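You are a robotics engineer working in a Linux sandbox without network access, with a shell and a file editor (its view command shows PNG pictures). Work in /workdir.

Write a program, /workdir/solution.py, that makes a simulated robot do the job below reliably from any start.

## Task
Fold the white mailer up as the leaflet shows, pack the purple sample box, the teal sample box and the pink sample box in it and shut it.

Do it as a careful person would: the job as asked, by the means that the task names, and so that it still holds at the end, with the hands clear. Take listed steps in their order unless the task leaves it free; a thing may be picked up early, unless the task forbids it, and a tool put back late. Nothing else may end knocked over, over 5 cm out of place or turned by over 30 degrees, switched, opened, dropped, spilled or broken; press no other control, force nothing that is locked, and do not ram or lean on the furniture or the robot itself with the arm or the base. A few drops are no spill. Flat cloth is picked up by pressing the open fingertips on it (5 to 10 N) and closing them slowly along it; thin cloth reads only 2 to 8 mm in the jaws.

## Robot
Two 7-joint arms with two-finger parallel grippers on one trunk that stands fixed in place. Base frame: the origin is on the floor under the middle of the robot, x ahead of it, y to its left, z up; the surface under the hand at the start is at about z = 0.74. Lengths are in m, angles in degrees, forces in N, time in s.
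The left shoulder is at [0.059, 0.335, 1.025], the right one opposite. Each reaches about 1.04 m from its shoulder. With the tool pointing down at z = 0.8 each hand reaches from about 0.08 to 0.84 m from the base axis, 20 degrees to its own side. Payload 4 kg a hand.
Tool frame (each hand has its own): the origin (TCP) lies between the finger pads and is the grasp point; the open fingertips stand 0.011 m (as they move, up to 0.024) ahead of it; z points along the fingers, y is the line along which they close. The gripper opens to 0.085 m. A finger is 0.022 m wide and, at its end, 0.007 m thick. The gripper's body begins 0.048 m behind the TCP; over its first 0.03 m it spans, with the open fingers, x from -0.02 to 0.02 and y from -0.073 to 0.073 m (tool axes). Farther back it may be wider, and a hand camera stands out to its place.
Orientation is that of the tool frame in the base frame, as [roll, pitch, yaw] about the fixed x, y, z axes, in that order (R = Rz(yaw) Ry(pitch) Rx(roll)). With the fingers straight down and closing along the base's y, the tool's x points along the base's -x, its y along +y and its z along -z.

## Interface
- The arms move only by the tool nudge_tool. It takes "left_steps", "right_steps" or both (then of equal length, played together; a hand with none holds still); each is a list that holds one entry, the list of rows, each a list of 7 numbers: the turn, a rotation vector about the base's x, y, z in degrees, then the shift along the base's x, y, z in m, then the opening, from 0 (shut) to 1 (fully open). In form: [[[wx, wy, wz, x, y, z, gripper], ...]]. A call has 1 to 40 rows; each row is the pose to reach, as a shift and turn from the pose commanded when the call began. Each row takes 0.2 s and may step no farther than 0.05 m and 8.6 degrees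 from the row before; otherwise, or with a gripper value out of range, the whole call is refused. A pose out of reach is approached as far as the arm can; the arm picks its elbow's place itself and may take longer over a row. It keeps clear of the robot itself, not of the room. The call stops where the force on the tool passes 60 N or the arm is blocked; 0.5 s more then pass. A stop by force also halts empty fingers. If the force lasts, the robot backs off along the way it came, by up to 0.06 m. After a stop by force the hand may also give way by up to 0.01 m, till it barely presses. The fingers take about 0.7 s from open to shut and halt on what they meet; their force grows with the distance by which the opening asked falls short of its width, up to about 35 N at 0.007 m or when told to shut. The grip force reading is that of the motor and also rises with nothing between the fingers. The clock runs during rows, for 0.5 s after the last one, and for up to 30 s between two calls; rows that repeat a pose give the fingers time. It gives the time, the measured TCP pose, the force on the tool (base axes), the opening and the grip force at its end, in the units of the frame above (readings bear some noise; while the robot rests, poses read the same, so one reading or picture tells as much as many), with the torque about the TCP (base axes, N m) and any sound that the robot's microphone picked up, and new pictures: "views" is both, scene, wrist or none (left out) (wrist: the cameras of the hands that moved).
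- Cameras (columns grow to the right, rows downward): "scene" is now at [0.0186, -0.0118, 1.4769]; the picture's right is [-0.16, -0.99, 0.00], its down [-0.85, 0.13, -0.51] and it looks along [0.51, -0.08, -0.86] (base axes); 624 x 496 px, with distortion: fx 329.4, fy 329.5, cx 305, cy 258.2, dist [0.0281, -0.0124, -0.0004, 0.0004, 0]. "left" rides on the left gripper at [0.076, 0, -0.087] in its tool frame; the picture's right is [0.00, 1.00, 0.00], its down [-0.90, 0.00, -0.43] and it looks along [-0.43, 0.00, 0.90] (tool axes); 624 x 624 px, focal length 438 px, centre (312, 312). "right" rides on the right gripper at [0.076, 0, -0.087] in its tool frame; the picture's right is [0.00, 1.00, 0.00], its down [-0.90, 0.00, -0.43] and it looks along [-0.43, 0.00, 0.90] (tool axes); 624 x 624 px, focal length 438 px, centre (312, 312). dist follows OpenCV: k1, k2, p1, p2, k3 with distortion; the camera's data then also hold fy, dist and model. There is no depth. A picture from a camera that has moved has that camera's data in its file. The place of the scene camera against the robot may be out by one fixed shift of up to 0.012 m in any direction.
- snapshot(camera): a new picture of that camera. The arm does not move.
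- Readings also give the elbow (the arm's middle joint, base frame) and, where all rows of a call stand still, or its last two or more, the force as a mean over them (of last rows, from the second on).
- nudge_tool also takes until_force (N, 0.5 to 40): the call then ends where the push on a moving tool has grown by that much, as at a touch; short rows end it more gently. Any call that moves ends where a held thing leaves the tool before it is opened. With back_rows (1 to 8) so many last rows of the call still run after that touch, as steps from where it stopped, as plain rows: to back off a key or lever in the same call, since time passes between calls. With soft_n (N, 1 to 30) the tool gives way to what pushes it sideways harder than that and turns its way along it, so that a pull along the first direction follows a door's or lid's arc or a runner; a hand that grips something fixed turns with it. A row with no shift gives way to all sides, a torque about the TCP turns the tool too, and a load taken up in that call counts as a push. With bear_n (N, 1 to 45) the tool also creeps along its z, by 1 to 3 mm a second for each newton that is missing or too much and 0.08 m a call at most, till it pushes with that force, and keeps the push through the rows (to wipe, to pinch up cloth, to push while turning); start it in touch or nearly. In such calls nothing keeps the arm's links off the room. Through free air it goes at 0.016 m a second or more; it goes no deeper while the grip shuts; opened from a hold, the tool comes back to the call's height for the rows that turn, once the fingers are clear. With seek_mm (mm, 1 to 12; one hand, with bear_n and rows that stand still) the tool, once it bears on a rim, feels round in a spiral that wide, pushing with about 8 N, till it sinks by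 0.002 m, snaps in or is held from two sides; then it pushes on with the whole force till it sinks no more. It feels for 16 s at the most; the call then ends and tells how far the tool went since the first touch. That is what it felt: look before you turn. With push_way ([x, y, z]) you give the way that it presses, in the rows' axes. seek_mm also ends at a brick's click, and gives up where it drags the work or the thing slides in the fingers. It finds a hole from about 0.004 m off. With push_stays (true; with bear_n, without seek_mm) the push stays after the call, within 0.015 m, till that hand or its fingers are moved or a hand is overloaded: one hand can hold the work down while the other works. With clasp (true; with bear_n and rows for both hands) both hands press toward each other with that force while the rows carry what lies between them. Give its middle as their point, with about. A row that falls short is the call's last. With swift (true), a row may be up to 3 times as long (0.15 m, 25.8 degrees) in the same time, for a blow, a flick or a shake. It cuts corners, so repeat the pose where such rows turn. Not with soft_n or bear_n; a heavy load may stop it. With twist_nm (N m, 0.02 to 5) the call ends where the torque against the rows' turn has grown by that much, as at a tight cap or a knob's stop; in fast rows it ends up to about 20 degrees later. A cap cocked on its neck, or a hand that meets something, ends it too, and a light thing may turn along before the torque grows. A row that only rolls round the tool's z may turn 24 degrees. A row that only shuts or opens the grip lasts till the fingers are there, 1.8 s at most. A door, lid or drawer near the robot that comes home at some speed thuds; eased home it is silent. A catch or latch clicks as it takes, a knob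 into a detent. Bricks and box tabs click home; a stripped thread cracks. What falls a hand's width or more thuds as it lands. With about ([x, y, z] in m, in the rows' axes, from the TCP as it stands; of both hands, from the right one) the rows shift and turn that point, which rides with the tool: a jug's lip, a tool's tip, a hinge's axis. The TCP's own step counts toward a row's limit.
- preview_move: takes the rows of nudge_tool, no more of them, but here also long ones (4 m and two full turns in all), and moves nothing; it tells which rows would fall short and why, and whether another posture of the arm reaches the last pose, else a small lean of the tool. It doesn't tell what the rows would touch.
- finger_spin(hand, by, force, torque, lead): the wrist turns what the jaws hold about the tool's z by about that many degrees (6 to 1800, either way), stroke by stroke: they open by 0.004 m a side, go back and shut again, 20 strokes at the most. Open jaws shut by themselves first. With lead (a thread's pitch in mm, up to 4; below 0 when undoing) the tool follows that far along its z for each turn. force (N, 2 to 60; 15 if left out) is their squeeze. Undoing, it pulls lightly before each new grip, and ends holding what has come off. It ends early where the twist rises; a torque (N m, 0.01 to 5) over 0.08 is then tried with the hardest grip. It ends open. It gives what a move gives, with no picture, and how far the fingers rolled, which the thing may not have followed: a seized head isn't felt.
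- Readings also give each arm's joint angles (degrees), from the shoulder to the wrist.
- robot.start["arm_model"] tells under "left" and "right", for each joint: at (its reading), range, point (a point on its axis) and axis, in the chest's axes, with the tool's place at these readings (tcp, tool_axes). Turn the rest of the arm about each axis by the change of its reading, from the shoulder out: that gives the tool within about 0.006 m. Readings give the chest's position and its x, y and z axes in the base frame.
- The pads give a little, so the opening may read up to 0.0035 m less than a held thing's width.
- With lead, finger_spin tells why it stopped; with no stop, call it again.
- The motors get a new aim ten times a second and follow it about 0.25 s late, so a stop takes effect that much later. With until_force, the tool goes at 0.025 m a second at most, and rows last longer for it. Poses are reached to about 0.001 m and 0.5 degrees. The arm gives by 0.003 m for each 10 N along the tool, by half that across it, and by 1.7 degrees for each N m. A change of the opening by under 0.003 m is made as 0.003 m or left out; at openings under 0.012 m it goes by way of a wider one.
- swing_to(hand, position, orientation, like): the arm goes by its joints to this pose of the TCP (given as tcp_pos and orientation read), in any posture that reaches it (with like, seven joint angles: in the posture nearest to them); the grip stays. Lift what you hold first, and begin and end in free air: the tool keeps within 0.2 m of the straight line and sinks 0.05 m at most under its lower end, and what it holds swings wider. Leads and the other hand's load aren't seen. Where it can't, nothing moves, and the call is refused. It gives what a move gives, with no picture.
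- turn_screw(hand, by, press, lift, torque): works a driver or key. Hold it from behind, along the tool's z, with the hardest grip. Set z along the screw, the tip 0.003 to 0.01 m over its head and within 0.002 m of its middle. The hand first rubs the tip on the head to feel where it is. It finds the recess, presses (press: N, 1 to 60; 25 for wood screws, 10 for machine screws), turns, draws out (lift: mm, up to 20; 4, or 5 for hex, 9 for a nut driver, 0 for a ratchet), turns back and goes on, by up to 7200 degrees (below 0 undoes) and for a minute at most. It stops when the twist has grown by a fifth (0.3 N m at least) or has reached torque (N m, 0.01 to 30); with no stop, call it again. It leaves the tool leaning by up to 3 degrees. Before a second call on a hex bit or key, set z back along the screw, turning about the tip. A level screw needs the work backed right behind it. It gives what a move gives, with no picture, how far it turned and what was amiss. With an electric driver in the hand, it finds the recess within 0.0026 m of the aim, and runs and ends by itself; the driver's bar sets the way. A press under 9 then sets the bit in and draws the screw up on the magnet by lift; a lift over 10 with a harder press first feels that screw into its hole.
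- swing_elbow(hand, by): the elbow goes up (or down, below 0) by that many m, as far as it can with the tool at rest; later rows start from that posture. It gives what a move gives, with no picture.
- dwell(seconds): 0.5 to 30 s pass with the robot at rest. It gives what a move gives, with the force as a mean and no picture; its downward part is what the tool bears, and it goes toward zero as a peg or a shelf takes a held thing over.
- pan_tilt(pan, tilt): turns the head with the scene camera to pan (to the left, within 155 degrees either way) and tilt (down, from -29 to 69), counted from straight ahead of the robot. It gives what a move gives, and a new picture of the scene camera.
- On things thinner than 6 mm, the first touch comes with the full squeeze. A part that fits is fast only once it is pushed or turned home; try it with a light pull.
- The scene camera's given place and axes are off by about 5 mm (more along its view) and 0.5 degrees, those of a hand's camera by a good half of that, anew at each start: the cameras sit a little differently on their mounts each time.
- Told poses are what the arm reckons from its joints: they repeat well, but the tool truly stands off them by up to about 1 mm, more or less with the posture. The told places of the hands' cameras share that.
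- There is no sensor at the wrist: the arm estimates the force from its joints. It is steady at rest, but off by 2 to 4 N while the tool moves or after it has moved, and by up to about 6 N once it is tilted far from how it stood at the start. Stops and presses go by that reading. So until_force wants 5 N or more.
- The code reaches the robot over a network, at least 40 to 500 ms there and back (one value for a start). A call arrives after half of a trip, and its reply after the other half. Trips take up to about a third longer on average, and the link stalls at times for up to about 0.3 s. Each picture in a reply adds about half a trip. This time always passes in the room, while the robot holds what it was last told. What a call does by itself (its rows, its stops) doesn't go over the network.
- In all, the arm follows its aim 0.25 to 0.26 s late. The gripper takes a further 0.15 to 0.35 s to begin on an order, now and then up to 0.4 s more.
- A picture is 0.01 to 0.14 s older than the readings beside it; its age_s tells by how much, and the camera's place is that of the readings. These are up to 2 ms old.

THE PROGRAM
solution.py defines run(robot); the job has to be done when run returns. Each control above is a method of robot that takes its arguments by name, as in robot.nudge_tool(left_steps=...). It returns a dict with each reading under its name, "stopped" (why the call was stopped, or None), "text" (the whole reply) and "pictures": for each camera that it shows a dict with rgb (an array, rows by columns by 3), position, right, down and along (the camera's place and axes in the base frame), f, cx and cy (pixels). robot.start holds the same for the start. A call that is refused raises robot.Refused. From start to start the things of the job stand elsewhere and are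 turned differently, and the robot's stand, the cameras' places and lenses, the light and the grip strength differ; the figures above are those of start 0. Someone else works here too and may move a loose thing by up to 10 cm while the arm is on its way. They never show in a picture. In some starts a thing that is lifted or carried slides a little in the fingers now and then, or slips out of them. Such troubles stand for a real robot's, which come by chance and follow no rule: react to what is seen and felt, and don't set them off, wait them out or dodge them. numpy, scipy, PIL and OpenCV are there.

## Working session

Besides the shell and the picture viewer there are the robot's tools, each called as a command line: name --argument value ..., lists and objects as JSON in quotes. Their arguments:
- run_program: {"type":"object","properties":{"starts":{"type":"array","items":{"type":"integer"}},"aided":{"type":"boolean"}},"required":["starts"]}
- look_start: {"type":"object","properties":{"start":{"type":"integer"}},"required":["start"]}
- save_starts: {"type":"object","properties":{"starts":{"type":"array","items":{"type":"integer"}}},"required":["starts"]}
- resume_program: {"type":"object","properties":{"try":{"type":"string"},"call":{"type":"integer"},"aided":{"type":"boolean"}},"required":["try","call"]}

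Start 0 reads:
clock: 0.0
left_tcp_pos: [0.5118, 0.183, 1.0083]
left_orientation: [180.0, -0.1, 180.0]
left_wrist_force: [0.0, 0.0, 0.0]
left_ft_torque: [0.0, 0.0, 0.0]
left_finger_gap: 0.0852
left_finger_force: 0.0
left_joint angles: [-6.2, 29.6, -39.3, 81.2, 18.8, 75.9, 146.0]
left_elbow: [0.263, 0.359, 1.3929]
right_tcp_pos: [0.506, -0.1977, 0.9979]
right_orientation: [180.0, 0.0, -180.0]
right_wrist_force: [0.0, 0.0, 0.0]
right_ft_torque: [0.0, 0.0, 0.0]
right_finger_gap: 0.0852
right_finger_force: 0.1
right_joint angles: [-14.1, 31.9, -50.1, 84.3, 24.8, 75.3, 142.0]
right_elbow: [0.2701, -0.3909, 1.3851]
chest position: [0.0001, 0.0002, 1.0248]
chest axes: [[1.0, 0.0, 0.0], [0.0, 1.0, 0.0], [0.0, 0.0, 1.0]]
head pan, tilt: [-9.0, 59.2]
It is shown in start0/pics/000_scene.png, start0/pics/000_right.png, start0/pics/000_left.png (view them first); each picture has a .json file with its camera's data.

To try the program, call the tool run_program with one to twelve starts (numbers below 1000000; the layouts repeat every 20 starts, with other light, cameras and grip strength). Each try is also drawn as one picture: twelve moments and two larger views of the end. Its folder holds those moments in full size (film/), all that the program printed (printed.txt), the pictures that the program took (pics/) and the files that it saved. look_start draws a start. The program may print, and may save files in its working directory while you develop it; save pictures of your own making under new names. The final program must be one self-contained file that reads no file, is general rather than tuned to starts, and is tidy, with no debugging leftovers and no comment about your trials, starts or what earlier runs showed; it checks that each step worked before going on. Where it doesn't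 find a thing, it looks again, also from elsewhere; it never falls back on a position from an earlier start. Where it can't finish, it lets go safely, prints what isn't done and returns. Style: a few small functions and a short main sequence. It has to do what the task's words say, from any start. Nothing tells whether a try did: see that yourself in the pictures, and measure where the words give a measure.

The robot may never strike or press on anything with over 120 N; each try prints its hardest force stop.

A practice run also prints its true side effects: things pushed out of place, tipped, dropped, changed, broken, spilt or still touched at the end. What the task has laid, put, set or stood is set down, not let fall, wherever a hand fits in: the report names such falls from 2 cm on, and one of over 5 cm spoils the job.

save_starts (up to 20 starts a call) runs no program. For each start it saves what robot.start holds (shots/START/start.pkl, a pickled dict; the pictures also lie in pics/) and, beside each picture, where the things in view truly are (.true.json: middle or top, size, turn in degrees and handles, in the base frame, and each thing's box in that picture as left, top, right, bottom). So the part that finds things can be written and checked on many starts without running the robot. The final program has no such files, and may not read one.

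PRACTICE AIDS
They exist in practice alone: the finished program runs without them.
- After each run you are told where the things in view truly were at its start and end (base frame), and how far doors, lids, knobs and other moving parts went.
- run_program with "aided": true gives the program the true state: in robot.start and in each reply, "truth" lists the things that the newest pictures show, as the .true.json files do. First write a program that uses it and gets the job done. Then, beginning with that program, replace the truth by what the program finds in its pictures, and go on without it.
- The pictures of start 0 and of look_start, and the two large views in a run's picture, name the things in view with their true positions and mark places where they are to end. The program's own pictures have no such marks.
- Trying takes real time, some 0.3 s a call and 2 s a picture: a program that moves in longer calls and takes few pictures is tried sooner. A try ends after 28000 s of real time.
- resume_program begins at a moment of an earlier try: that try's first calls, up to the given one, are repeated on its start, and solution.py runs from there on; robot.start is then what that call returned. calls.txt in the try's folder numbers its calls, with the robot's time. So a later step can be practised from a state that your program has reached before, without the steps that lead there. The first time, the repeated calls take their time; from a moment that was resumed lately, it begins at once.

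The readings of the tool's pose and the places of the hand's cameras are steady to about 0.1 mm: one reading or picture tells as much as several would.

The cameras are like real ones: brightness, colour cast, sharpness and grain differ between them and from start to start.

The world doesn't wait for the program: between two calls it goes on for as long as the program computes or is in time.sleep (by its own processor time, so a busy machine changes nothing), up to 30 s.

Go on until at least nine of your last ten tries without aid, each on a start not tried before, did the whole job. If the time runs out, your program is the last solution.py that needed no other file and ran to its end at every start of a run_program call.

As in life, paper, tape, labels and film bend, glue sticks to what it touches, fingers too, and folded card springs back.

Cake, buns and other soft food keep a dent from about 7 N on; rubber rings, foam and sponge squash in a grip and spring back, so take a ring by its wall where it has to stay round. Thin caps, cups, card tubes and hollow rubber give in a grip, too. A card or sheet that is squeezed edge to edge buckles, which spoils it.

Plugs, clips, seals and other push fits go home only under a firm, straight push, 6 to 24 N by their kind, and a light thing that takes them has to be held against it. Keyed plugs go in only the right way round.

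```bash
cd /workdir; ls -laR . | head -50; for f in start0/pics/*.json; do echo $f; cat $f; echo; done; nproc; free -g; python3 -c "import numpy, scipy, cv2, PIL; print(numpy.__version__, scipy.__version__, cv2.__version__, PIL.__version__)"; pip list 2>/dev/null
```

```text
.:
total 16
drwxr-xr-x  4 agent agent 4096 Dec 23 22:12 .
drwxr-xr-x 22 root  root  4096 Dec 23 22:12 ..
drwxr-xr-x  2 agent agent 4096 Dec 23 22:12 pics
drwxr-xr-x  3 agent agent 4096 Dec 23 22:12 start0

./pics:
total 8
drwxr-xr-x 2 agent agent 4096 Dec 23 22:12 .
drwxr-xr-x 4 agent agent 4096 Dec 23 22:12 ..

./start0:
total 12
drwxr-xr-x 3 agent agent 4096 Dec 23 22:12 .
drwxr-xr-x 4 agent agent 4096 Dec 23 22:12 ..
drwxr-xr-x 2 agent agent 4096 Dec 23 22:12 pics

./start0/pics:
total 1420
drwxr-xr-x 2 agent agent   4096 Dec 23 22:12 .
drwxr-xr-x 3 agent agent   4096 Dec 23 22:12 ..
-rw-r--r-- 1 agent agent    191 Jan  1  1970 000_left.json
-rw-r--r-- 1 agent agent 444989 Jan  1  1970 000_left.png
-rw-r--r-- 1 agent agent    198 Jan  1  1970 000_right.json
-rw-r--r-- 1 agent agent 471022 Jan  1  1970 000_right.png
-rw-r--r-- 1 agent agent    279 Jan  1  1970 000_scene.json
-rw-r--r-- 1 agent agent 512676 Jan  1  1970 000_scene.png
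start0/pics/000_left.json
{"position": [0.4344, 0.1836, 1.0947], "right": [-0.0, 1.0, -0.0001], "down": [0.9029, 0.0, 0.4298], "along": [0.4298, -0.0001, -0.9029], "f": 438.4, "cx": 312.0, "cy": 312.0, "age_s": 0.051}
start0/pics/000_right.json
{"position": [0.4303, -0.1975, 1.0841], "right": [0.0006, 1.0, -0.0009], "down": [0.9027, -0.0002, 0.4302], "along": [0.4302, -0.0011, -0.9027], "f": 438.4, "cx": 312.0, "cy": 312.0, "age_s": 0.051}
start0/pics/000_scene.json
{"position": [0.0186, -0.0118, 1.4769], "right": [-0.1565, -0.9877, 0.0], "down": [-0.8488, 0.1345, -0.5114], "along": [0.5051, -0.0801, -0.8594], "f": 329.4, "cx": 305.0, "cy": 258.2, "fy": 329.5, "dist": [0.0281, -0.0124, -0.0004, 0.0004, 0], "model": "radial", "age_s": 0.047}
2
               total        used        free      shared  buff/cache   available
Mem:               3           0           3           0           0           3
Swap:              0           0           0
2.3.5 1.16.1 4.12.0 12.3.0
```

View /workdir/start0/pics/000_scene.png

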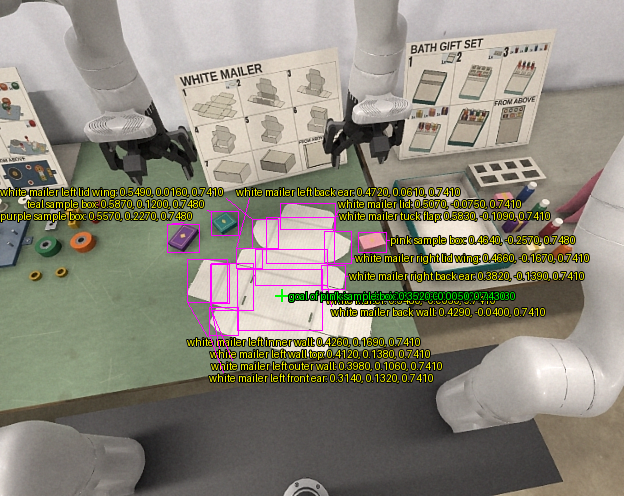

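View /workdir/start0/pics/000_left.png

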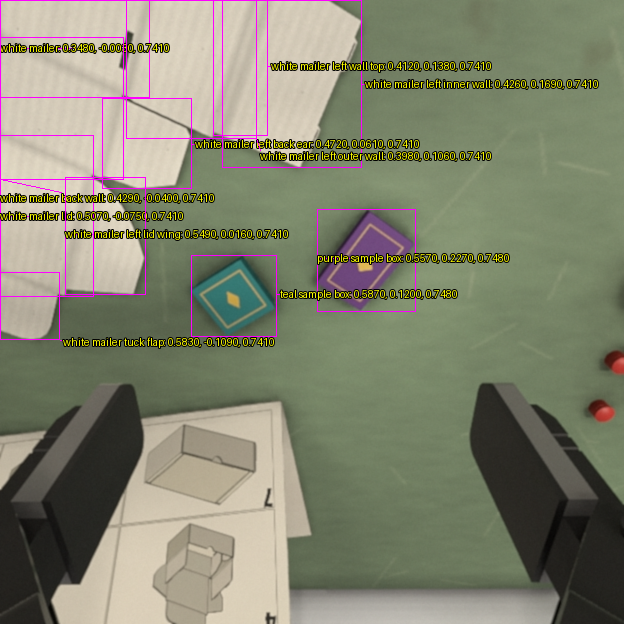

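View /workdir/start0/pics/000_right.png

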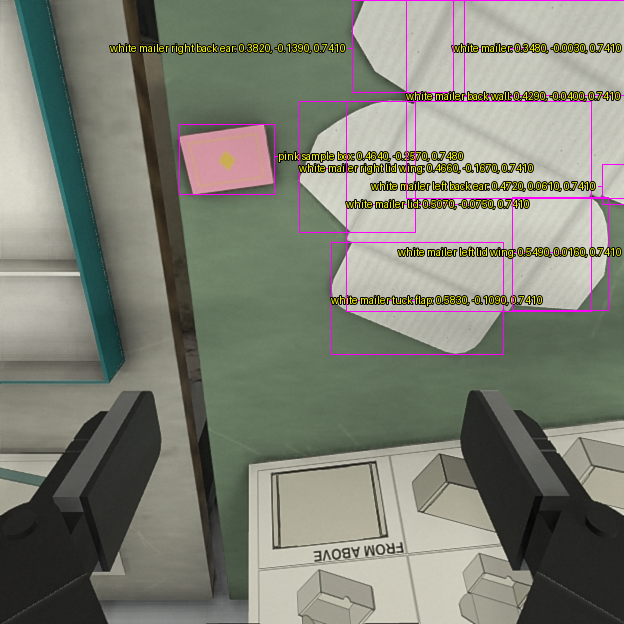

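save_starts --starts '[0,1,2,3,4,5,6,7,8,9,10,11,12,13,14,15,16,17,18,19]'

```text
shots/0: start.pkl, pics/000_scene.true.json, pics/000_right.true.json, pics/000_left.true.json
shots/1: start.pkl, pics/000_scene.true.json, pics/000_right.true.json, pics/000_left.true.json
shots/2: start.pkl, pics/000_scene.true.json, pics/000_right.true.json, pics/000_left.true.json
shots/3: start.pkl, pics/000_scene.true.json, pics/000_right.true.json, pics/000_left.true.json
shots/4: start.pkl, pics/000_scene.true.json, pics/000_right.true.json, pics/000_left.true.json
shots/5: start.pkl, pics/000_scene.true.json, pics/000_right.true.json, pics/000_left.true.json
shots/6: start.pkl, pics/000_scene.true.json, pics/000_right.true.json, pics/000_left.true.json
shots/7: start.pkl, pics/000_scene.true.json, pics/000_right.true.json, pics/000_left.true.json
shots/8: start.pkl, pics/000_scene.true.json, pics/000_right.true.json, pics/000_left.true.json
shots/9: start.pkl, pics/000_scene.true.json, pics/000_right.true.json, pics/000_left.true.json
shots/10: start.pkl, pics/000_scene.true.json, pics/000_right.true.json, pics/000_left.true.json
shots/11: start.pkl, pics/000_scene.true.json, pics/000_right.true.json, pics/000_left.true.json
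shots/12: start.pkl, pics/000_scene.true.json, pics/000_right.true.json, pics/000_left.true.json
shots/13: start.pkl, pics/000_scene.true.json, pics/000_right.true.json, pics/000_left.true.json
shots/14: start.pkl, pics/000_scene.true.json, pics/000_right.true.json, pics/000_left.true.json
shots/15: start.pkl, pics/000_scene.true.json, pics/000_right.true.json, pics/000_left.true.json
shots/16: start.pkl, pics/000_scene.true.json, pics/000_right.true.json, pics/000_left.true.json
shots/17: start.pkl, pics/000_scene.true.json, pics/000_right.true.json, pics/000_left.true.json
shots/18: start.pkl, pics/000_scene.true.json, pics/000_right.true.json, pics/000_left.true.json
shots/19: start.pkl, pics/000_scene.true.json, pics/000_right.true.json, pics/000_left.true.json
```

```bash
cd /workdir; ls -R shots/0; cat shots/0/pics/000_scene.true.json; python3 -c "
import pickle
s=pickle.load(open('shots/0/start.pkl','rb'))
for k,v in s.items():
    if k=='pictures':
        for c,p in v.items(): print(c,{a:(b if a!='rgb' else b.shape) for a,b in p.items()})
    else: print(k,repr(v))
"
```

```text
shots/0:
pics
start.pkl

shots/0/pics:
000_left.json
000_left.png
000_left.true.json
000_right.json
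000_right.png
000_right.true.json
000_scene.json
000_scene.png
000_scene.true.json
{"time_s": 0.0, "things": [{"name": "white mailer", "centre": [0.348, -0.003, 0.741], "size": [0.176, 0.113, 0.003], "yaw": -114.0, "tilt": 0, "foot_top_z": [0.74, 0.743], "box": [237, 269, 322, 330]}, {"name": "purple sample box", "centre": [0.557, 0.227, 0.748], "size": [0.07, 0.045, 0.017], "yaw": -35.0, "tilt": 0, "foot_top_z": [0.74, 0.757], "box": [167, 224, 199, 252]}, {"name": "white mailer inside", "top": [0.352, -0.005, 0.743], "size": [0.132, 0.086], "yaw": -114.0}, {"name": "teal sample box", "centre": [0.587, 0.12, 0.748], "size": [0.05, 0.05, 0.017], "yaw": 122.0, "tilt": 0, "foot_top_z": [0.74, 0.757], "box": [211, 211, 238, 235]}, {"name": "pink sample box", "centre": [0.464, -0.257, 0.748], "size": [0.06, 0.04, 0.017], "yaw": -82.0, "tilt": 0, "foot_top_z": [0.74, 0.757], "box": [358, 232, 386, 252]}, {"name": "white mailer right lid wing", "centre": [0.466, -0.167, 0.741], "handles": [[0.467, -0.192, 0.741]], "moves": "turns", "axis": [-0.91, 0.41, 0.0], "pivot": [0.474, -0.145, 0.741], "now": 0.0, "shut_open": [90.0, 0.0], "box": [324, 231, 351, 263]}, {"name": "white mailer left inner wall", "centre": [0.426, 0.169, 0.741], "handles": [[0.435, 0.19, 0.741]], "moves": "turns", "axis": [0.91, -0.41, 0.0], "pivot": [0.413, 0.141, 0.741], "now": 0.0, "shut_open": [90.0, 0.0], "box": [187, 259, 227, 302]}, {"name": "white mailer tuck flap", "centre": [0.583, -0.109, 0.741], "handles": [[0.601, -0.117, 0.741]], "moves": "turns", "axis": [-0.41, -0.91, 0.0], "pivot": [0.557, -0.098, 0.741], "now": -0.0, "shut_open": [90.0, 0.0], "box": [280, 203, 335, 229]}, {"name": "white mailer lid", "centre": [0.507, -0.075, 0.741], "moves": "turns", "axis": [-0.41, -0.91, 0.0], "pivot": [0.457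, -0.053, 0.741], "now": -0.0, "shut_open": [90.0, 0.0], "box": [266, 217, 334, 263]}, {"name": "white mailer left wall top", "centre": [0.412, 0.138, 0.741], "moves": "turns", "axis": [0.91, -0.41, 0.0], "pivot": [0.41, 0.135, 0.741], "now": 0.0, "shut_open": [90.0, 0.0], "box": [210, 264, 229, 303]}, {"name": "white mailer right back ear", "centre": [0.382, -0.139, 0.741], "handles": [[0.37, -0.155, 0.741]], "moves": "turns", "axis": [-0.91, 0.41, 0.0], "pivot": [0.394, -0.117, 0.741], "now": 0.0, "shut_open": [90.0, 0.0], "box": [321, 265, 345, 289]}, {"name": "white mailer left back ear", "centre": [0.472, 0.061, 0.741], "handles": [[0.477, 0.081, 0.741]], "moves": "turns", "axis": [0.91, -0.41, 0.0], "pivot": [0.464, 0.038, 0.741], "now": 0.0, "shut_open": [90.0, 0.0], "box": [236, 248, 262, 268]}, {"name": "white mailer left outer wall", "centre": [0.398, 0.106, 0.741], "moves": "turns", "axis": [0.91, -0.41, 0.0], "pivot": [0.384, 0.077, 0.741], "now": -0.0, "shut_open": [90.0, 0.0], "box": [211, 263, 253, 310]}, {"name": "white mailer back wall", "centre": [0.429, -0.04, 0.741], "moves": "turns", "axis": [-0.41, -0.91, 0.0], "pivot": [0.4, -0.027, 0.741], "now": -0.0, "shut_open": [90.0, 0.0], "box": [255, 249, 327, 285]}, {"name": "white mailer left lid wing", "centre": [0.549, 0.016, 0.741], "handles": [[0.568, 0.032, 0.741]], "moves": "turns", "axis": [0.91, -0.41, 0.0], "pivot": [0.537, -0.004, 0.741], "now": 0.0, "shut_open": [90.0, 0.0], "box": [252, 219, 278, 248]}, {"name": "white mailer left front ear", "centre": [0.314, 0.132, 0.741], "handles": [[0.326, 0.149, 0.741]], "moves": "turns", "axis": [0.91, -0.41, 0.0], "pivot": [0.302, 0.11, 0.741], "now": -0.0, "shut_open": [90.0, 0.0], "box": [209, 307, 238, 335]}]}stopped None
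text 'clock: 0.0\nleft_tcp_pos: [0.5118, 0.183, 1.0083]\nleft_orientation: [180.0, -0.1, 180.0]\nleft_wrist_force: [0.0, 0.0, 0.0]\nleft_ft_torque: [0.0, 0.0, 0.0]\nleft_finger_gap: 0.0852\nleft_finger_force: 0.0\nleft_joint angles: [-6.2, 29.6, -39.3, 81.2, 18.8, 75.9, 146.0]\nleft_elbow: [0.263, 0.359, 1.3929]\nright_tcp_pos: [0.506, -0.1977, 0.9979]\nright_orientation: [180.0, 0.0, -180.0]\nright_wrist_force: [0.0, 0.0, 0.0]\nright_ft_torque: [0.0, 0.0, 0.0]\nright_finger_gap: 0.0852\nright_finger_force: 0.1\nright_joint angles: [-14.1, 31.9, -50.1, 84.3, 24.8, 75.3, 142.0]\nright_elbow: [0.2701, -0.3909, 1.3851]\nchest position: [0.0001, 0.0002, 1.0248]\nchest axes: [[1.0, 0.0, 0.0], [0.0, 1.0, 0.0], [0.0, 0.0, 1.0]]\nhead pan, tilt: [-9.0, 59.2]'
clock 0.0
left_tcp_pos [0.5118, 0.183, 1.0083]
left_orientation [180.0, -0.1, 180.0]
left_wrist_force [0.0, 0.0, 0.0]
left_ft_torque [0.0, 0.0, 0.0]
left_finger_gap 0.0852
left_finger_force 0.0
left_joint angles [-6.2, 29.6, -39.3, 81.2, 18.8, 75.9, 146.0]
left_elbow [0.263, 0.359, 1.3929]
right_tcp_pos [0.506, -0.1977, 0.9979]
right_orientation [180.0, 0.0, -180.0]
right_wrist_force [0.0, 0.0, 0.0]
right_ft_torque [0.0, 0.0, 0.0]
right_finger_gap 0.0852
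right_finger_force 0.1
right_joint angles [-14.1, 31.9, -50.1, 84.3, 24.8, 75.3, 142.0]
right_elbow [0.2701, -0.3909, 1.3851]
chest position [0.0001, 0.0002, 1.0248]
chest axes [[1.0, 0.0, 0.0], [0.0, 1.0, 0.0], [0.0, 0.0, 1.0]]
head pan, tilt [-9.0, 59.2]
scene {'position': array([ 0.0186, -0.0118,  1.4769]), 'right': array([-0.1565, -0.9877,  0.    ]), 'down': array([-0.8488,  0.1345, -0.5114]), 'along': array([ 0.5051, -0.0801, -0.8594]), 'f': 329.4, 'cx': 305.0, 'cy': 258.2, 'fy': 329.5, 'dist': array([ 0.0281, -0.0124, -0.0004,  0.0004,  0.    ]), 'model': 'radial', 'age_s': 0.047, 'rgb': (496, 624, 3)}
right {'position': array([ 0.4303, -0.1975,  1.0841]), 'right': array([ 6.e-04,  1.e+00, -9.e-04]), 'down': array([ 9.027e-01, -2.000e-04,  4.302e-01]), 'along': array([ 0.4302, -0.0011, -0.9027]), 'f': 438.4, 'cx': 312.0, 'cy': 312.0, 'age_s': 0.051, 'rgb': (624, 624, 3)}
left {'position': array([0.4344, 0.1836, 1.0947]), 'right': array([-0.e+00,  1.e+00, -1.e-04]), 'down': array([0.9029, 0.    , 0.4298]), 'along': array([ 4.298e-01, -1.000e-04, -9.029e-01]), 'f': 438.4, 'cx': 312.0, 'cy': 312.0, 'age_s': 0.051, 'rgb': (624, 624, 3)}
arm_model {'left': {'at': [-6.16, 29.62, -39.26, 81.16, 18.81, 75.91, 145.96], 'range': [[-175.0, 175.0], [-126.0, 126.0], [-175.0, 175.0], [2.0, 145.0], [-175.0, 175.0], [-117.0, 117.0], [-175.0, 175.0]], 'point': [[0.06, 0.33, -0.1284], [0.0594, 0.3353, 0.0], [0.1621, 0.3528, 0.1829], [0.2625, 0.3587, 0.3678], [0.4271, 0.2404, 0.3188], [0.5122, 0.1828, 0.2929], [0.5119, 0.1828, 0.1255]], 'axis': [[0.0, 0.0, -1.0], [-0.1073, 0.9942, 0.0], [0.4914, 0.053, 0.8693], [0.464, 0.8288, -0.3128], [0.8038, -0.5423, -0.2445], [0.5593, 0.829, -0.0001], [-0.001, 0.0006, -1.0]], 'slides': [False, False, False, False, False, False, False], 'tcp': [0.5118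, 0.1828, -0.0166], 'tool_axes': [[-1.0, -0.0006, 0.001], [-0.0006, 1.0, 0.0006], [-0.001, 0.0006, -1.0]]}, 'right': {'at': [-14.08, 31.9, -50.1, 84.35, 24.77, 75.3, 141.96], 'range': [[-175.0, 175.0], [-126.0, 126.0], [-175.0, 175.0], [2.0, 145.0], [-175.0, 175.0], [-117.0, 117.0], [-175.0, 175.0]], 'point': [[0.06, -0.33, -0.1284], [0.0587, -0.3352, 0.0], [0.165, -0.3684, 0.1786], [0.2698, -0.3905, 0.3598], [0.4256, -0.2613, 0.3095], [0.5061, -0.198, 0.2826], [0.506, -0.1978, 0.1151]], 'axis': [[0.0, 0.0, 1.0], [0.2432, 0.97, 0.0], [-0.5126, 0.1285, -0.8489], [-0.4757, 0.7806, 0.4054], [-0.7618, -0.596, 0.2538], [-0.6162, 0.7876, 0.0003], [0.0001, -0.0002, 1.0]], 'slides': [False, False, False, False, False, False, False], 'tcp': [0.506, -0.1978, -0.0269], 'tool_axes': [[-1.0, 0.0, 0.0001], [0.0, 1.0, 0.0002], [-0.0001, 0.0002, -1.0]]}}
```

```bash
cd /workdir; mkdir -p tmp; python3 -c "
import pickle, numpy as np, cv2, json
ims=[]
for i in range(20):
    s=pickle.load(open(f'shots/{i}/start.pkl','rb'))
    im=s['pictures']['scene']['rgb'].copy()
    cv2.putText(im,str(i),(10,30),0,1,(255,0,0),2)
    ims.append(im)
    T={}
    for c in ['scene','left','right']:
        for t in json.load(open(f'shots/{i}/pics/000_{c}.true.json'))['things']: T[t['name']]=t
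    m=T.get('white mailer')
    print(i, s['head pan, tilt'], s['left_tcp_pos'], s['right_tcp_pos'], m and (m['centre'],m['size'],m['yaw']), T.get('white mailer inside',{}).get('size'))
    for n in T:
        if 'mailer' not in n: print('    ',n,T[n].get('centre'),T[n].get('size'),T[n].get('yaw'))
for k in range(0,20,6):
    sub=ims[k:k+6]
    while len(sub)<6: sub.append(np.zeros_like(ims[0]))
    cv2.imwrite(f'tmp/m{k}.png',np.vstack([np.hstack(sub[:3]),np.hstack(sub[3:])])[...,::-1])
"
```

```text
0 [-9.0, 59.2] [0.5118, 0.183, 1.0083] [0.506, -0.1977, 0.9979] ([0.348, -0.003, 0.741], [0.176, 0.113, 0.003], -114.0) [0.132, 0.086]
     purple sample box [0.557, 0.227, 0.748] [0.07, 0.045, 0.017] -35.0
     teal sample box [0.587, 0.12, 0.748] [0.05, 0.05, 0.017] 122.0
     pink sample box [0.464, -0.257, 0.748] [0.06, 0.04, 0.017] -82.0
1 [-0.2, 60.9] [0.519, 0.1621, 0.9931] [0.5003, -0.213, 1.0192] ([0.356, -0.096, 0.741], [0.176, 0.113, 0.003], -65.0) [0.132, 0.086]
     purple sample box [0.385, 0.192, 0.748] [0.07, 0.045, 0.017] 107.0
     teal sample box [0.554, 0.202, 0.748] [0.05, 0.05, 0.017] -73.0
     pink sample box [0.583, -0.208, 0.748] [0.06, 0.04, 0.017] 21.0
2 [9.5, 53.9] [0.5019, 0.2979, 0.9876] [0.5187, -0.1625, 1.0131] ([0.563, 0.008, 0.741], [0.176, 0.113, 0.003], -74.0) [0.132, 0.086]
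     purple sample box [0.797, 0.233, 0.748] [0.07, 0.045, 0.017] 76.0
     teal sample box [0.698, 0.267, 0.748] [0.05, 0.05, 0.017] -164.0
     pink sample box [0.658, -0.263, 0.748] [0.06, 0.04, 0.017] 46.0
3 [-4.1, 64.0] [0.4854, 0.2433, 1.0692] [0.5141, -0.176, 1.0236] ([0.409, -0.047, 0.741], [0.176, 0.113, 0.003], -96.0) [0.132, 0.086]
     purple sample box [0.383, 0.246, 0.748] [0.07, 0.045, 0.017] 51.0
     teal sample box [0.587, 0.142, 0.748] [0.05, 0.05, 0.017] -155.0
     pink sample box [0.518, -0.257, 0.748] [0.06, 0.04, 0.017] -175.0
4 [2.3, 65.6] [0.4951, 0.2235, 1.0492] [0.4438, -0.1185, 1.0435] ([0.35, -0.037, 0.741], [0.176, 0.113, 0.003], -66.0) [0.132, 0.086]
     purple sample box [0.459, 0.244, 0.748] [0.07, 0.045, 0.017] 129.0
     teal sample box [0.58, 0.247, 0.748] [0.05, 0.05, 0.017] 158.0
     pink sample box [0.597, -0.22, 0.748] [0.06, 0.04, 0.017] 104.0
5 [9.8, 49.1] [0.4936, 0.2269, 0.994] [0.5015, -0.2097, 1.0116] ([0.415, -0.044, 0.741], [0.176, 0.113, 0.003], -98.0) [0.132, 0.086]
     purple sample box [0.525, 0.21, 0.748] [0.07, 0.045, 0.017] -73.0
     teal sample box [0.714, 0.06, 0.748] [0.05, 0.05, 0.017] -88.0
     pink sample box [0.493, -0.244, 0.748] [0.06, 0.04, 0.017] -85.0
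6 [-12.3, 63.9] [0.5078, 0.1933, 0.9869] [0.4697, -0.2741, 1.0589] ([0.336, -0.092, 0.741], [0.176, 0.113, 0.003], -73.0) [0.132, 0.086]
     purple sample box [0.507, 0.203, 0.748] [0.07, 0.045, 0.017] 55.0
     teal sample box [0.652, 0.09, 0.748] [0.05, 0.05, 0.017] 107.0
     pink sample box [0.547, -0.231, 0.748] [0.06, 0.04, 0.017] 115.0
     pinch roller [0.58, 0.43, 0.751] [0.051, 0.051, 0.022] -90.0
7 [2.6, 64.8] [0.4173, 0.349, 1.0757] [0.3764, -0.0126, 1.0605] ([0.333, 0.095, 0.741], [0.176, 0.113, 0.003], -98.0) [0.132, 0.086]
     purple sample box [0.532, 0.258, 0.748] [0.07, 0.045, 0.017] -173.0
     teal sample box [0.523, 0.412, 0.748] [0.05, 0.05, 0.017] -178.0
     pink sample box [0.436, -0.136, 0.748] [0.06, 0.04, 0.017] 8.0
8 [6.9, 61.1] [0.5124, 0.1821, 0.9821] [0.4811, -0.2533, 1.0291] ([0.331, -0.073, 0.741], [0.176, 0.113, 0.003], -77.0) [0.132, 0.086]
     purple sample box [0.411, 0.185, 0.748] [0.07, 0.045, 0.017] 121.0
     teal sample box [0.583, 0.136, 0.748] [0.05, 0.05, 0.017] -116.0
     pink sample box [0.627, -0.176, 0.748] [0.06, 0.04, 0.017] -85.0
9 [9.5, 58.7] [0.4713, 0.2707, 1.033] [0.5219, -0.1517, 0.9876] ([0.32, 0.041, 0.741], [0.176, 0.113, 0.003], -96.0) [0.132, 0.086]
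     purple sample box [0.499, 0.271, 0.748] [0.07, 0.045, 0.017] 25.0
     teal sample box [0.601, 0.319, 0.748] [0.05, 0.05, 0.017] 167.0
     pink sample box [0.432, -0.197, 0.748] [0.06, 0.04, 0.017] -87.0
     teal box [0.49, -0.37, 0.758] [0.206, 0.302, 0.036] -90.0
10 [9.7, 63.5] [0.4217, 0.182, 1.0742] [0.5145, -0.1752, 1.0439] ([0.385, -0.058, 0.741], [0.176, 0.113, 0.003], -66.0) [0.132, 0.086]
     purple sample box [0.431, 0.246, 0.748] [0.07, 0.045, 0.017] -29.0
     teal sample box [0.659, 0.158, 0.748] [0.05, 0.05, 0.017] -63.0
     pink sample box [0.59, -0.256, 0.748] [0.06, 0.04, 0.017] 72.0
11 [4.0, 50.7] [0.5208, 0.157, 1.0331] [0.471, -0.2713, 1.0049] ([0.472, -0.162, 0.741], [0.176, 0.113, 0.003], -71.0) [0.132, 0.086]
     purple sample box [0.567, 0.172, 0.748] [0.07, 0.045, 0.017] 108.0
     teal sample box [0.731, 0.076, 0.748] [0.05, 0.05, 0.017] -20.0
     pink sample box [0.734, -0.282, 0.748] [0.06, 0.04, 0.017] -11.0
12 [20.9, 55.7] [0.5053, 0.4561, 1.0015] [0.3741, 0.0394, 1.0735] ([0.41, 0.168, 0.741], [0.176, 0.113, 0.003], -69.0) [0.132, 0.086]
     purple sample box [0.48, 0.426, 0.748] [0.07, 0.045, 0.017] 66.0
     teal sample box [0.613, 0.431, 0.748] [0.05, 0.05, 0.017] -86.0
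     pink sample box [0.63, -0.02, 0.748] [0.06, 0.04, 0.017] -68.0
     pinch roller [0.63, 0.63, 0.751] [0.051, 0.051, 0.022] -90.0
     roller bush [0.55, 0.67, 0.745] [0.024, 0.024, 0.01] -90.0
13 [-7.2, 66.1] [0.5045, 0.332, 0.9963] [0.53, -0.12, 1.0126] ([0.433, 0.08, 0.741], [0.176, 0.113, 0.003], -118.0) [0.132, 0.086]
     purple sample box [0.552, 0.341, 0.748] [0.07, 0.045, 0.017] 146.0
     teal sample box [0.671, 0.212, 0.748] [0.05, 0.05, 0.017] -44.0
     pink sample box [0.66, -0.189, 0.748] [0.06, 0.04, 0.017] 27.0
14 [5.3, 52.6] [0.4917, 0.2298, 0.9759] [0.45, -0.094, 1.0623] ([0.486, 0.056, 0.741], [0.176, 0.113, 0.003], -102.0) [0.132, 0.086]
     purple sample box [0.676, 0.246, 0.748] [0.07, 0.045, 0.017] -137.0
     teal sample box [0.775, 0.147, 0.748] [0.05, 0.05, 0.017] -137.0
     pink sample box [0.566, -0.195, 0.748] [0.06, 0.04, 0.017] -107.0
15 [19.0, 57.5] [0.4975, 0.4103, 1.0407] [0.376, 0.0087, 0.9754] ([0.419, 0.101, 0.741], [0.176, 0.113, 0.003], -80.0) [0.132, 0.086]
     purple sample box [0.514, 0.464, 0.748] [0.07, 0.045, 0.017] -79.0
     teal sample box [0.553, 0.384, 0.748] [0.05, 0.05, 0.017] -179.0
     pink sample box [0.605, -0.072, 0.748] [0.06, 0.04, 0.017] 74.0
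16 [16.6, 62.8] [0.4949, 0.3851, 1.0584] [0.5251, -0.1399, 1.0224] ([0.325, 0.03, 0.741], [0.176, 0.113, 0.003], -89.0) [0.132, 0.086]
     purple sample box [0.391, 0.303, 0.748] [0.07, 0.045, 0.017] 28.0
     teal sample box [0.493, 0.236, 0.748] [0.05, 0.05, 0.017] 90.0
     pink sample box [0.522, -0.146, 0.748] [0.06, 0.04, 0.017] -41.0
     teal box [0.49, -0.37, 0.758] [0.206, 0.302, 0.036] -90.0
     pinch roller [0.58, 0.58, 0.751] [0.051, 0.051, 0.022] -90.0
17 [9.8, 55.5] [0.4751, 0.4675, 1.0818] [0.4508, -0.0912, 1.0584] ([0.375, 0.071, 0.741], [0.176, 0.113, 0.003], -85.0) [0.132, 0.086]
     purple sample box [0.481, 0.344, 0.748] [0.07, 0.045, 0.017] -105.0
     teal sample box [0.569, 0.324, 0.748] [0.05, 0.05, 0.017] 118.0
     pink sample box [0.604, -0.079, 0.748] [0.06, 0.04, 0.017] -148.0
     pinch roller [0.58, 0.58, 0.751] [0.051, 0.051, 0.022] -90.0
     roller bush [0.5, 0.62, 0.745] [0.024, 0.024, 0.01] -90.0
18 [8.4, 59.7] [0.4658, 0.2798, 1.0295] [0.4568, -0.0538, 1.0028] ([0.312, 0.056, 0.741], [0.176, 0.113, 0.003], -94.0) [0.132, 0.086]
     purple sample box [0.479, 0.264, 0.748] [0.07, 0.045, 0.017] 115.0
     teal sample box [0.616, 0.3, 0.748] [0.05, 0.05, 0.017] -155.0
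     pink sample box [0.539, -0.146, 0.748] [0.06, 0.04, 0.017] -22.0
19 [9.8, 51.9] [0.5468, 0.4673, 0.9874] [0.4581, -0.0413, 0.9888] ([0.503, 0.064, 0.741], [0.176, 0.113, 0.003], -90.0) [0.132, 0.086]
     purple sample box [0.577, 0.346, 0.748] [0.07, 0.045, 0.017] -86.0
     teal sample box [0.703, 0.358, 0.748] [0.05, 0.05, 0.017] 169.0
     pink sample box [0.738, -0.131, 0.748] [0.06, 0.04, 0.017] 98.0
     roller bush [0.65, 0.63, 0.745] [0.024, 0.024, 0.01] -90.0
     pinch roller [0.73, 0.53, 0.751] [0.051, 0.051, 0.022] -90.0
```

View /workdir/tmp/m0.png

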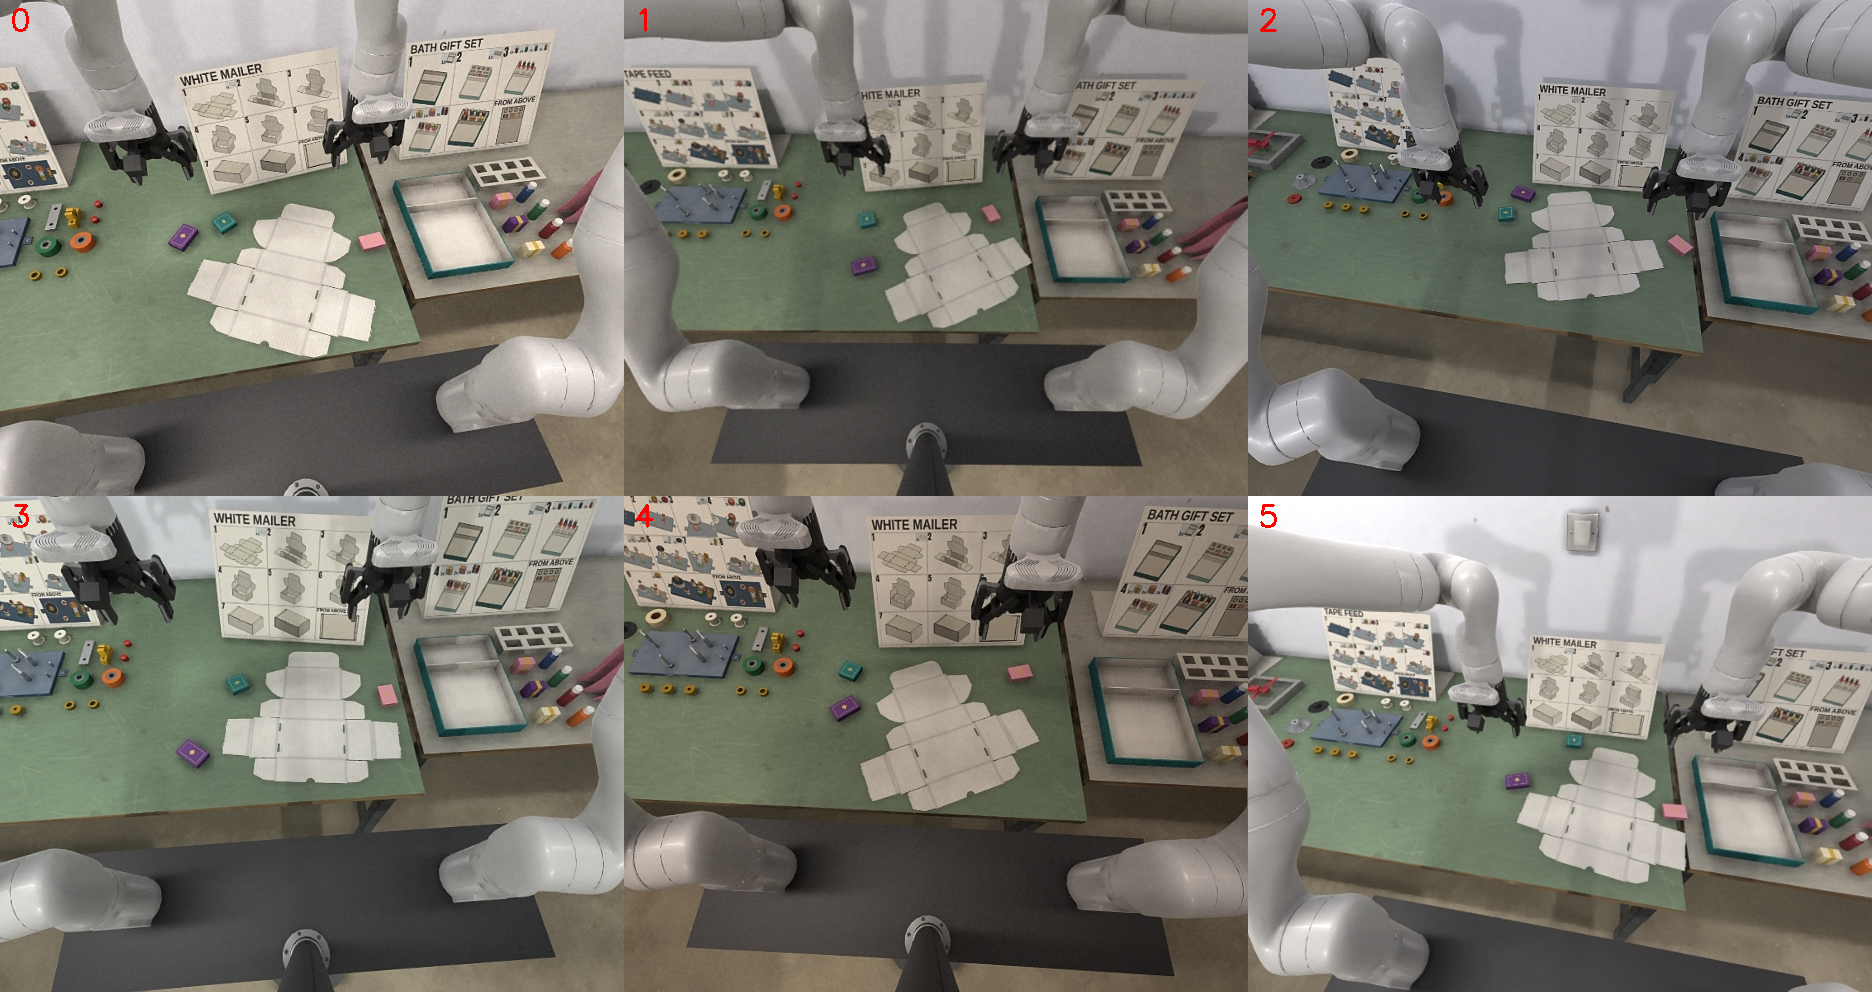

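View /workdir/tmp/m6.png

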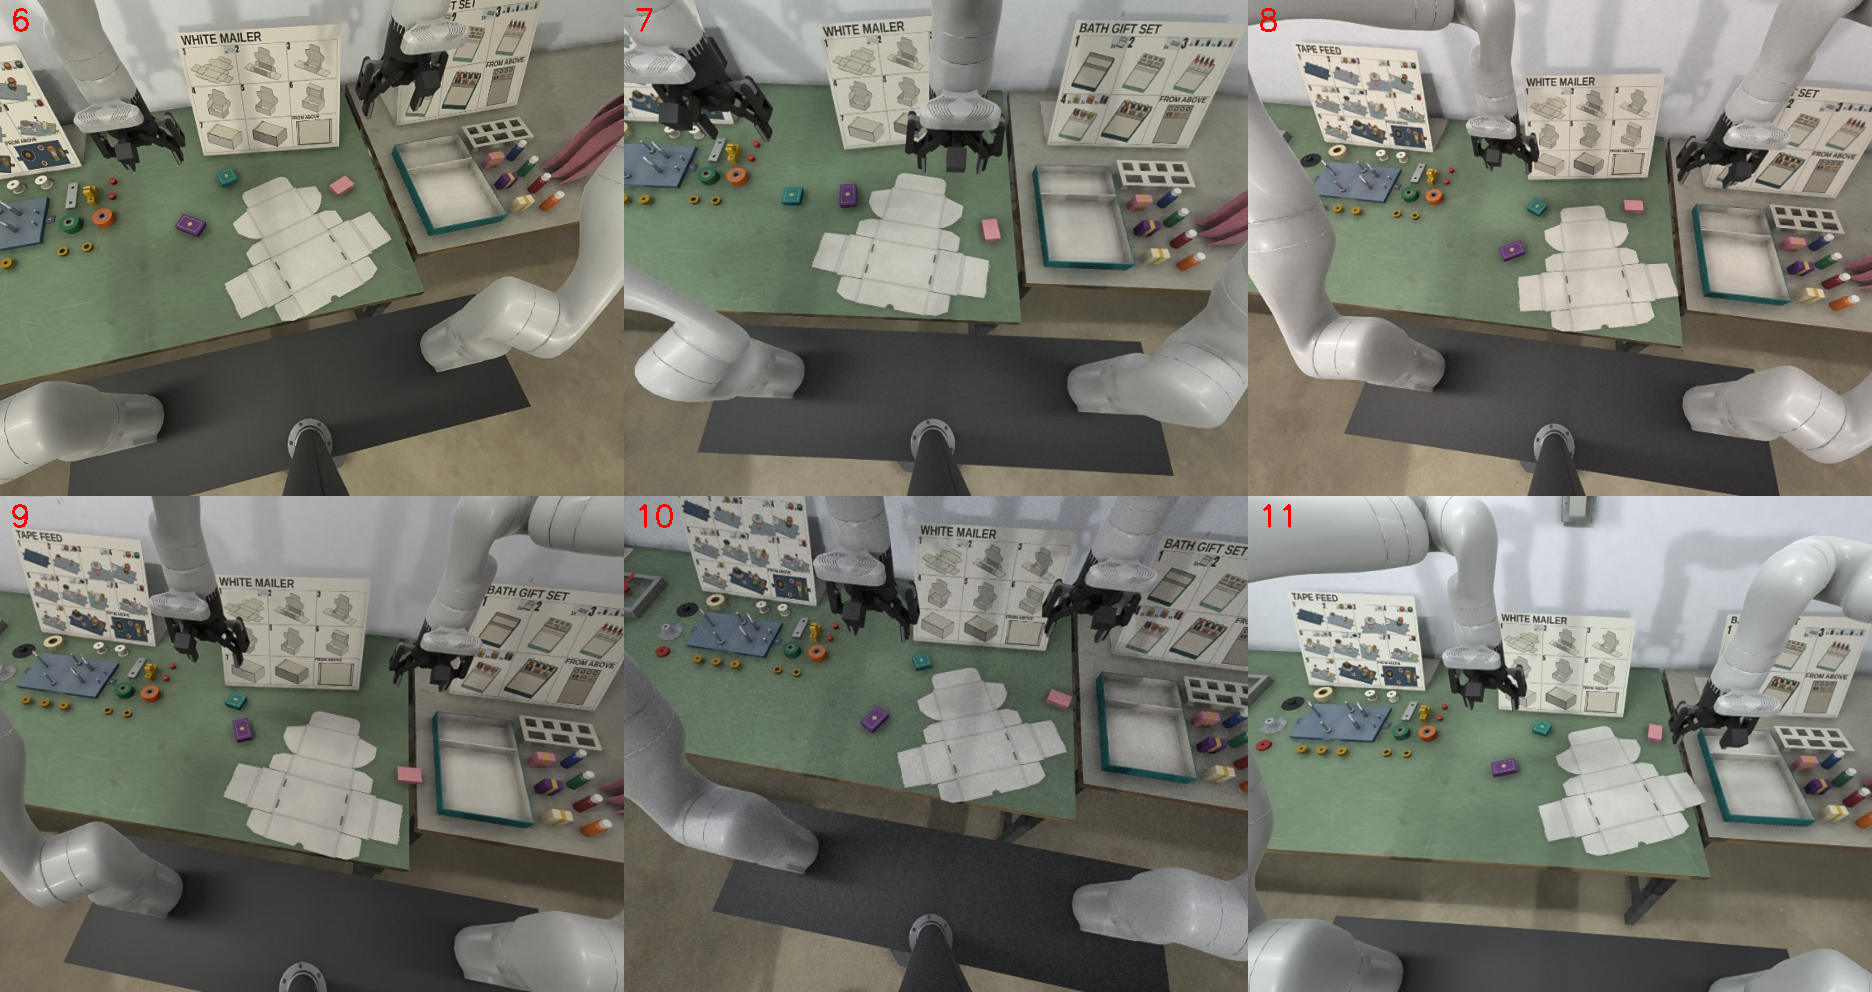

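View /workdir/tmp/m12.png

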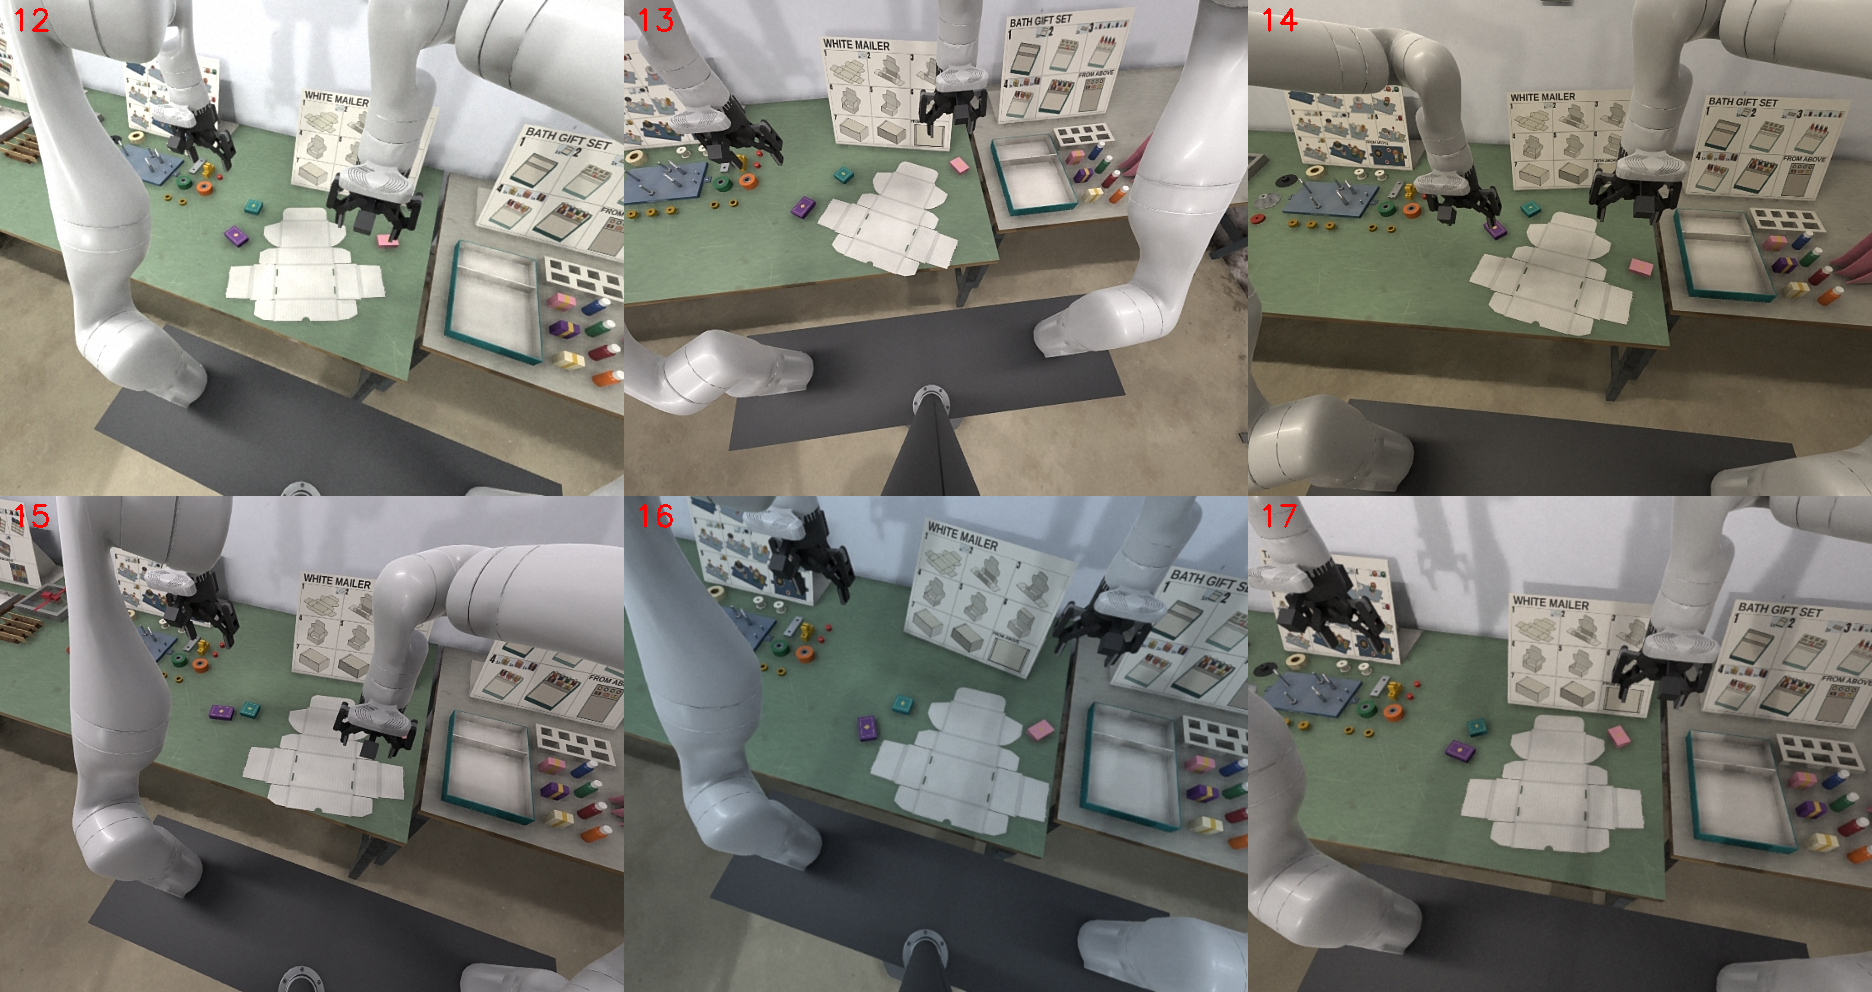

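```bash
cd /workdir; python3 -c "
import pickle, numpy as np, cv2, json
np.set_printoptions(precision=4,suppress=True)
acc={}
for i in range(20):
    T={}
    for c in ['scene','left','right']:
        for t in json.load(open(f'shots/{i}/pics/000_{c}.true.json'))['things']: T[t['name']]=t
    m=T['white mailer']; c=np.array(m['centre']); a=np.radians(m['yaw'])
    R=np.array([[np.cos(a),-np.sin(a),0],[np.sin(a),np.cos(a),0],[0,0,1]])
    for n,t in T.items():
        if 'pivot' in t:
            acc.setdefault(n,[]).append(np.r_[R.T@(t['centre']-c),R.T@(t['pivot']-c),R.T@t['axis'],R.T@(t['handles'][0]-c) if 'handles' in t else [0,0,0], t['now']])
        if 'inside' in n: acc.setdefault(n,[]).append(np.r_[R.T@(t['top']-c)])
for n in sorted(acc): print(n,len(acc[n]),np.mean(acc[n],0))
"
```

```text
white mailer back wall 16 [ 0.0001  0.0881  0.      0.0002  0.0564  0.      0.9995 -0.0013  0.
  0.      0.      0.      0.    ]
white mailer front wall 9 [ 0.0001 -0.0878  0.     -0.0001 -0.0566  0.     -1.0002  0.0009  0.
  0.      0.      0.      0.    ]
white mailer inside 20 [0.0001 0.004  0.002 ]
white mailer left back ear 15 [-0.1097  0.0866  0.     -0.0846  0.0888  0.     -0.0007  0.9993  0.
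 -0.1293  0.0829  0.      0.    ]
white mailer left front ear 6 [-0.1098 -0.0867  0.     -0.0848 -0.0887  0.      0.0005  0.9995  0.
 -0.1295 -0.0826  0.      0.    ]
white mailer left inner wall 15 [-0.1891  0.0003  0.     -0.158   0.0002  0.      0.0018  0.9996  0.
 -0.2124  0.0003  0.      0.    ]
white mailer left lid wing 11 [-0.0998  0.1751  0.     -0.0766  0.1731  0.      0.0008  0.9995  0.
 -0.1226  0.1863  0.      0.    ]
white mailer left outer wall 7 [-0.1199  0.0001  0.     -0.0883 -0.0002  0.     -0.0022  0.9986  0.
  0.      0.      0.      0.    ]
white mailer left wall top 10 [-0.1549  0.0001  0.     -0.1514  0.0002  0.     -0.0002  0.9983  0.
  0.      0.      0.      0.    ]
white mailer lid 14 [ 0.0002  0.1744  0.      0.0002  0.1196  0.      0.9994 -0.0005  0.
  0.      0.      0.      0.    ]
white mailer right back ear 18 [ 0.1101  0.0864  0.      0.085   0.0885  0.     -0.0007 -0.9995  0.
  0.1298  0.0825  0.      0.    ]
white mailer right front ear 11 [ 0.1101 -0.0868  0.      0.085  -0.0889  0.     -0.0001 -0.9995  0.
  0.1295 -0.0828  0.      0.    ]
white mailer right inner wall 16 [ 0.1893 -0.0003  0.      0.1582 -0.0001  0.     -0.0001 -1.      0.
  0.2126 -0.0002  0.      0.    ]
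white mailer right lid wing 16 [ 0.1007  0.1747  0.      0.0773  0.1727  0.     -0.0004 -0.9994  0.
  0.1233  0.1861  0.      0.    ]
white mailer right outer wall 18 [ 0.12   -0.0001  0.      0.0883 -0.      0.     -0.0001 -0.9998  0.
  0.      0.      0.      0.    ]
white mailer right wall top 18 [ 0.1549 -0.0002  0.      0.1513 -0.0001  0.     -0.0003 -0.9997  0.
  0.      0.      0.      0.    ]
white mailer tuck flap 9 [ 0.0004  0.257   0.      0.0004  0.2292  0.      0.9985 -0.0004  0.
  0.0003  0.2773  0.      0.    ]
```

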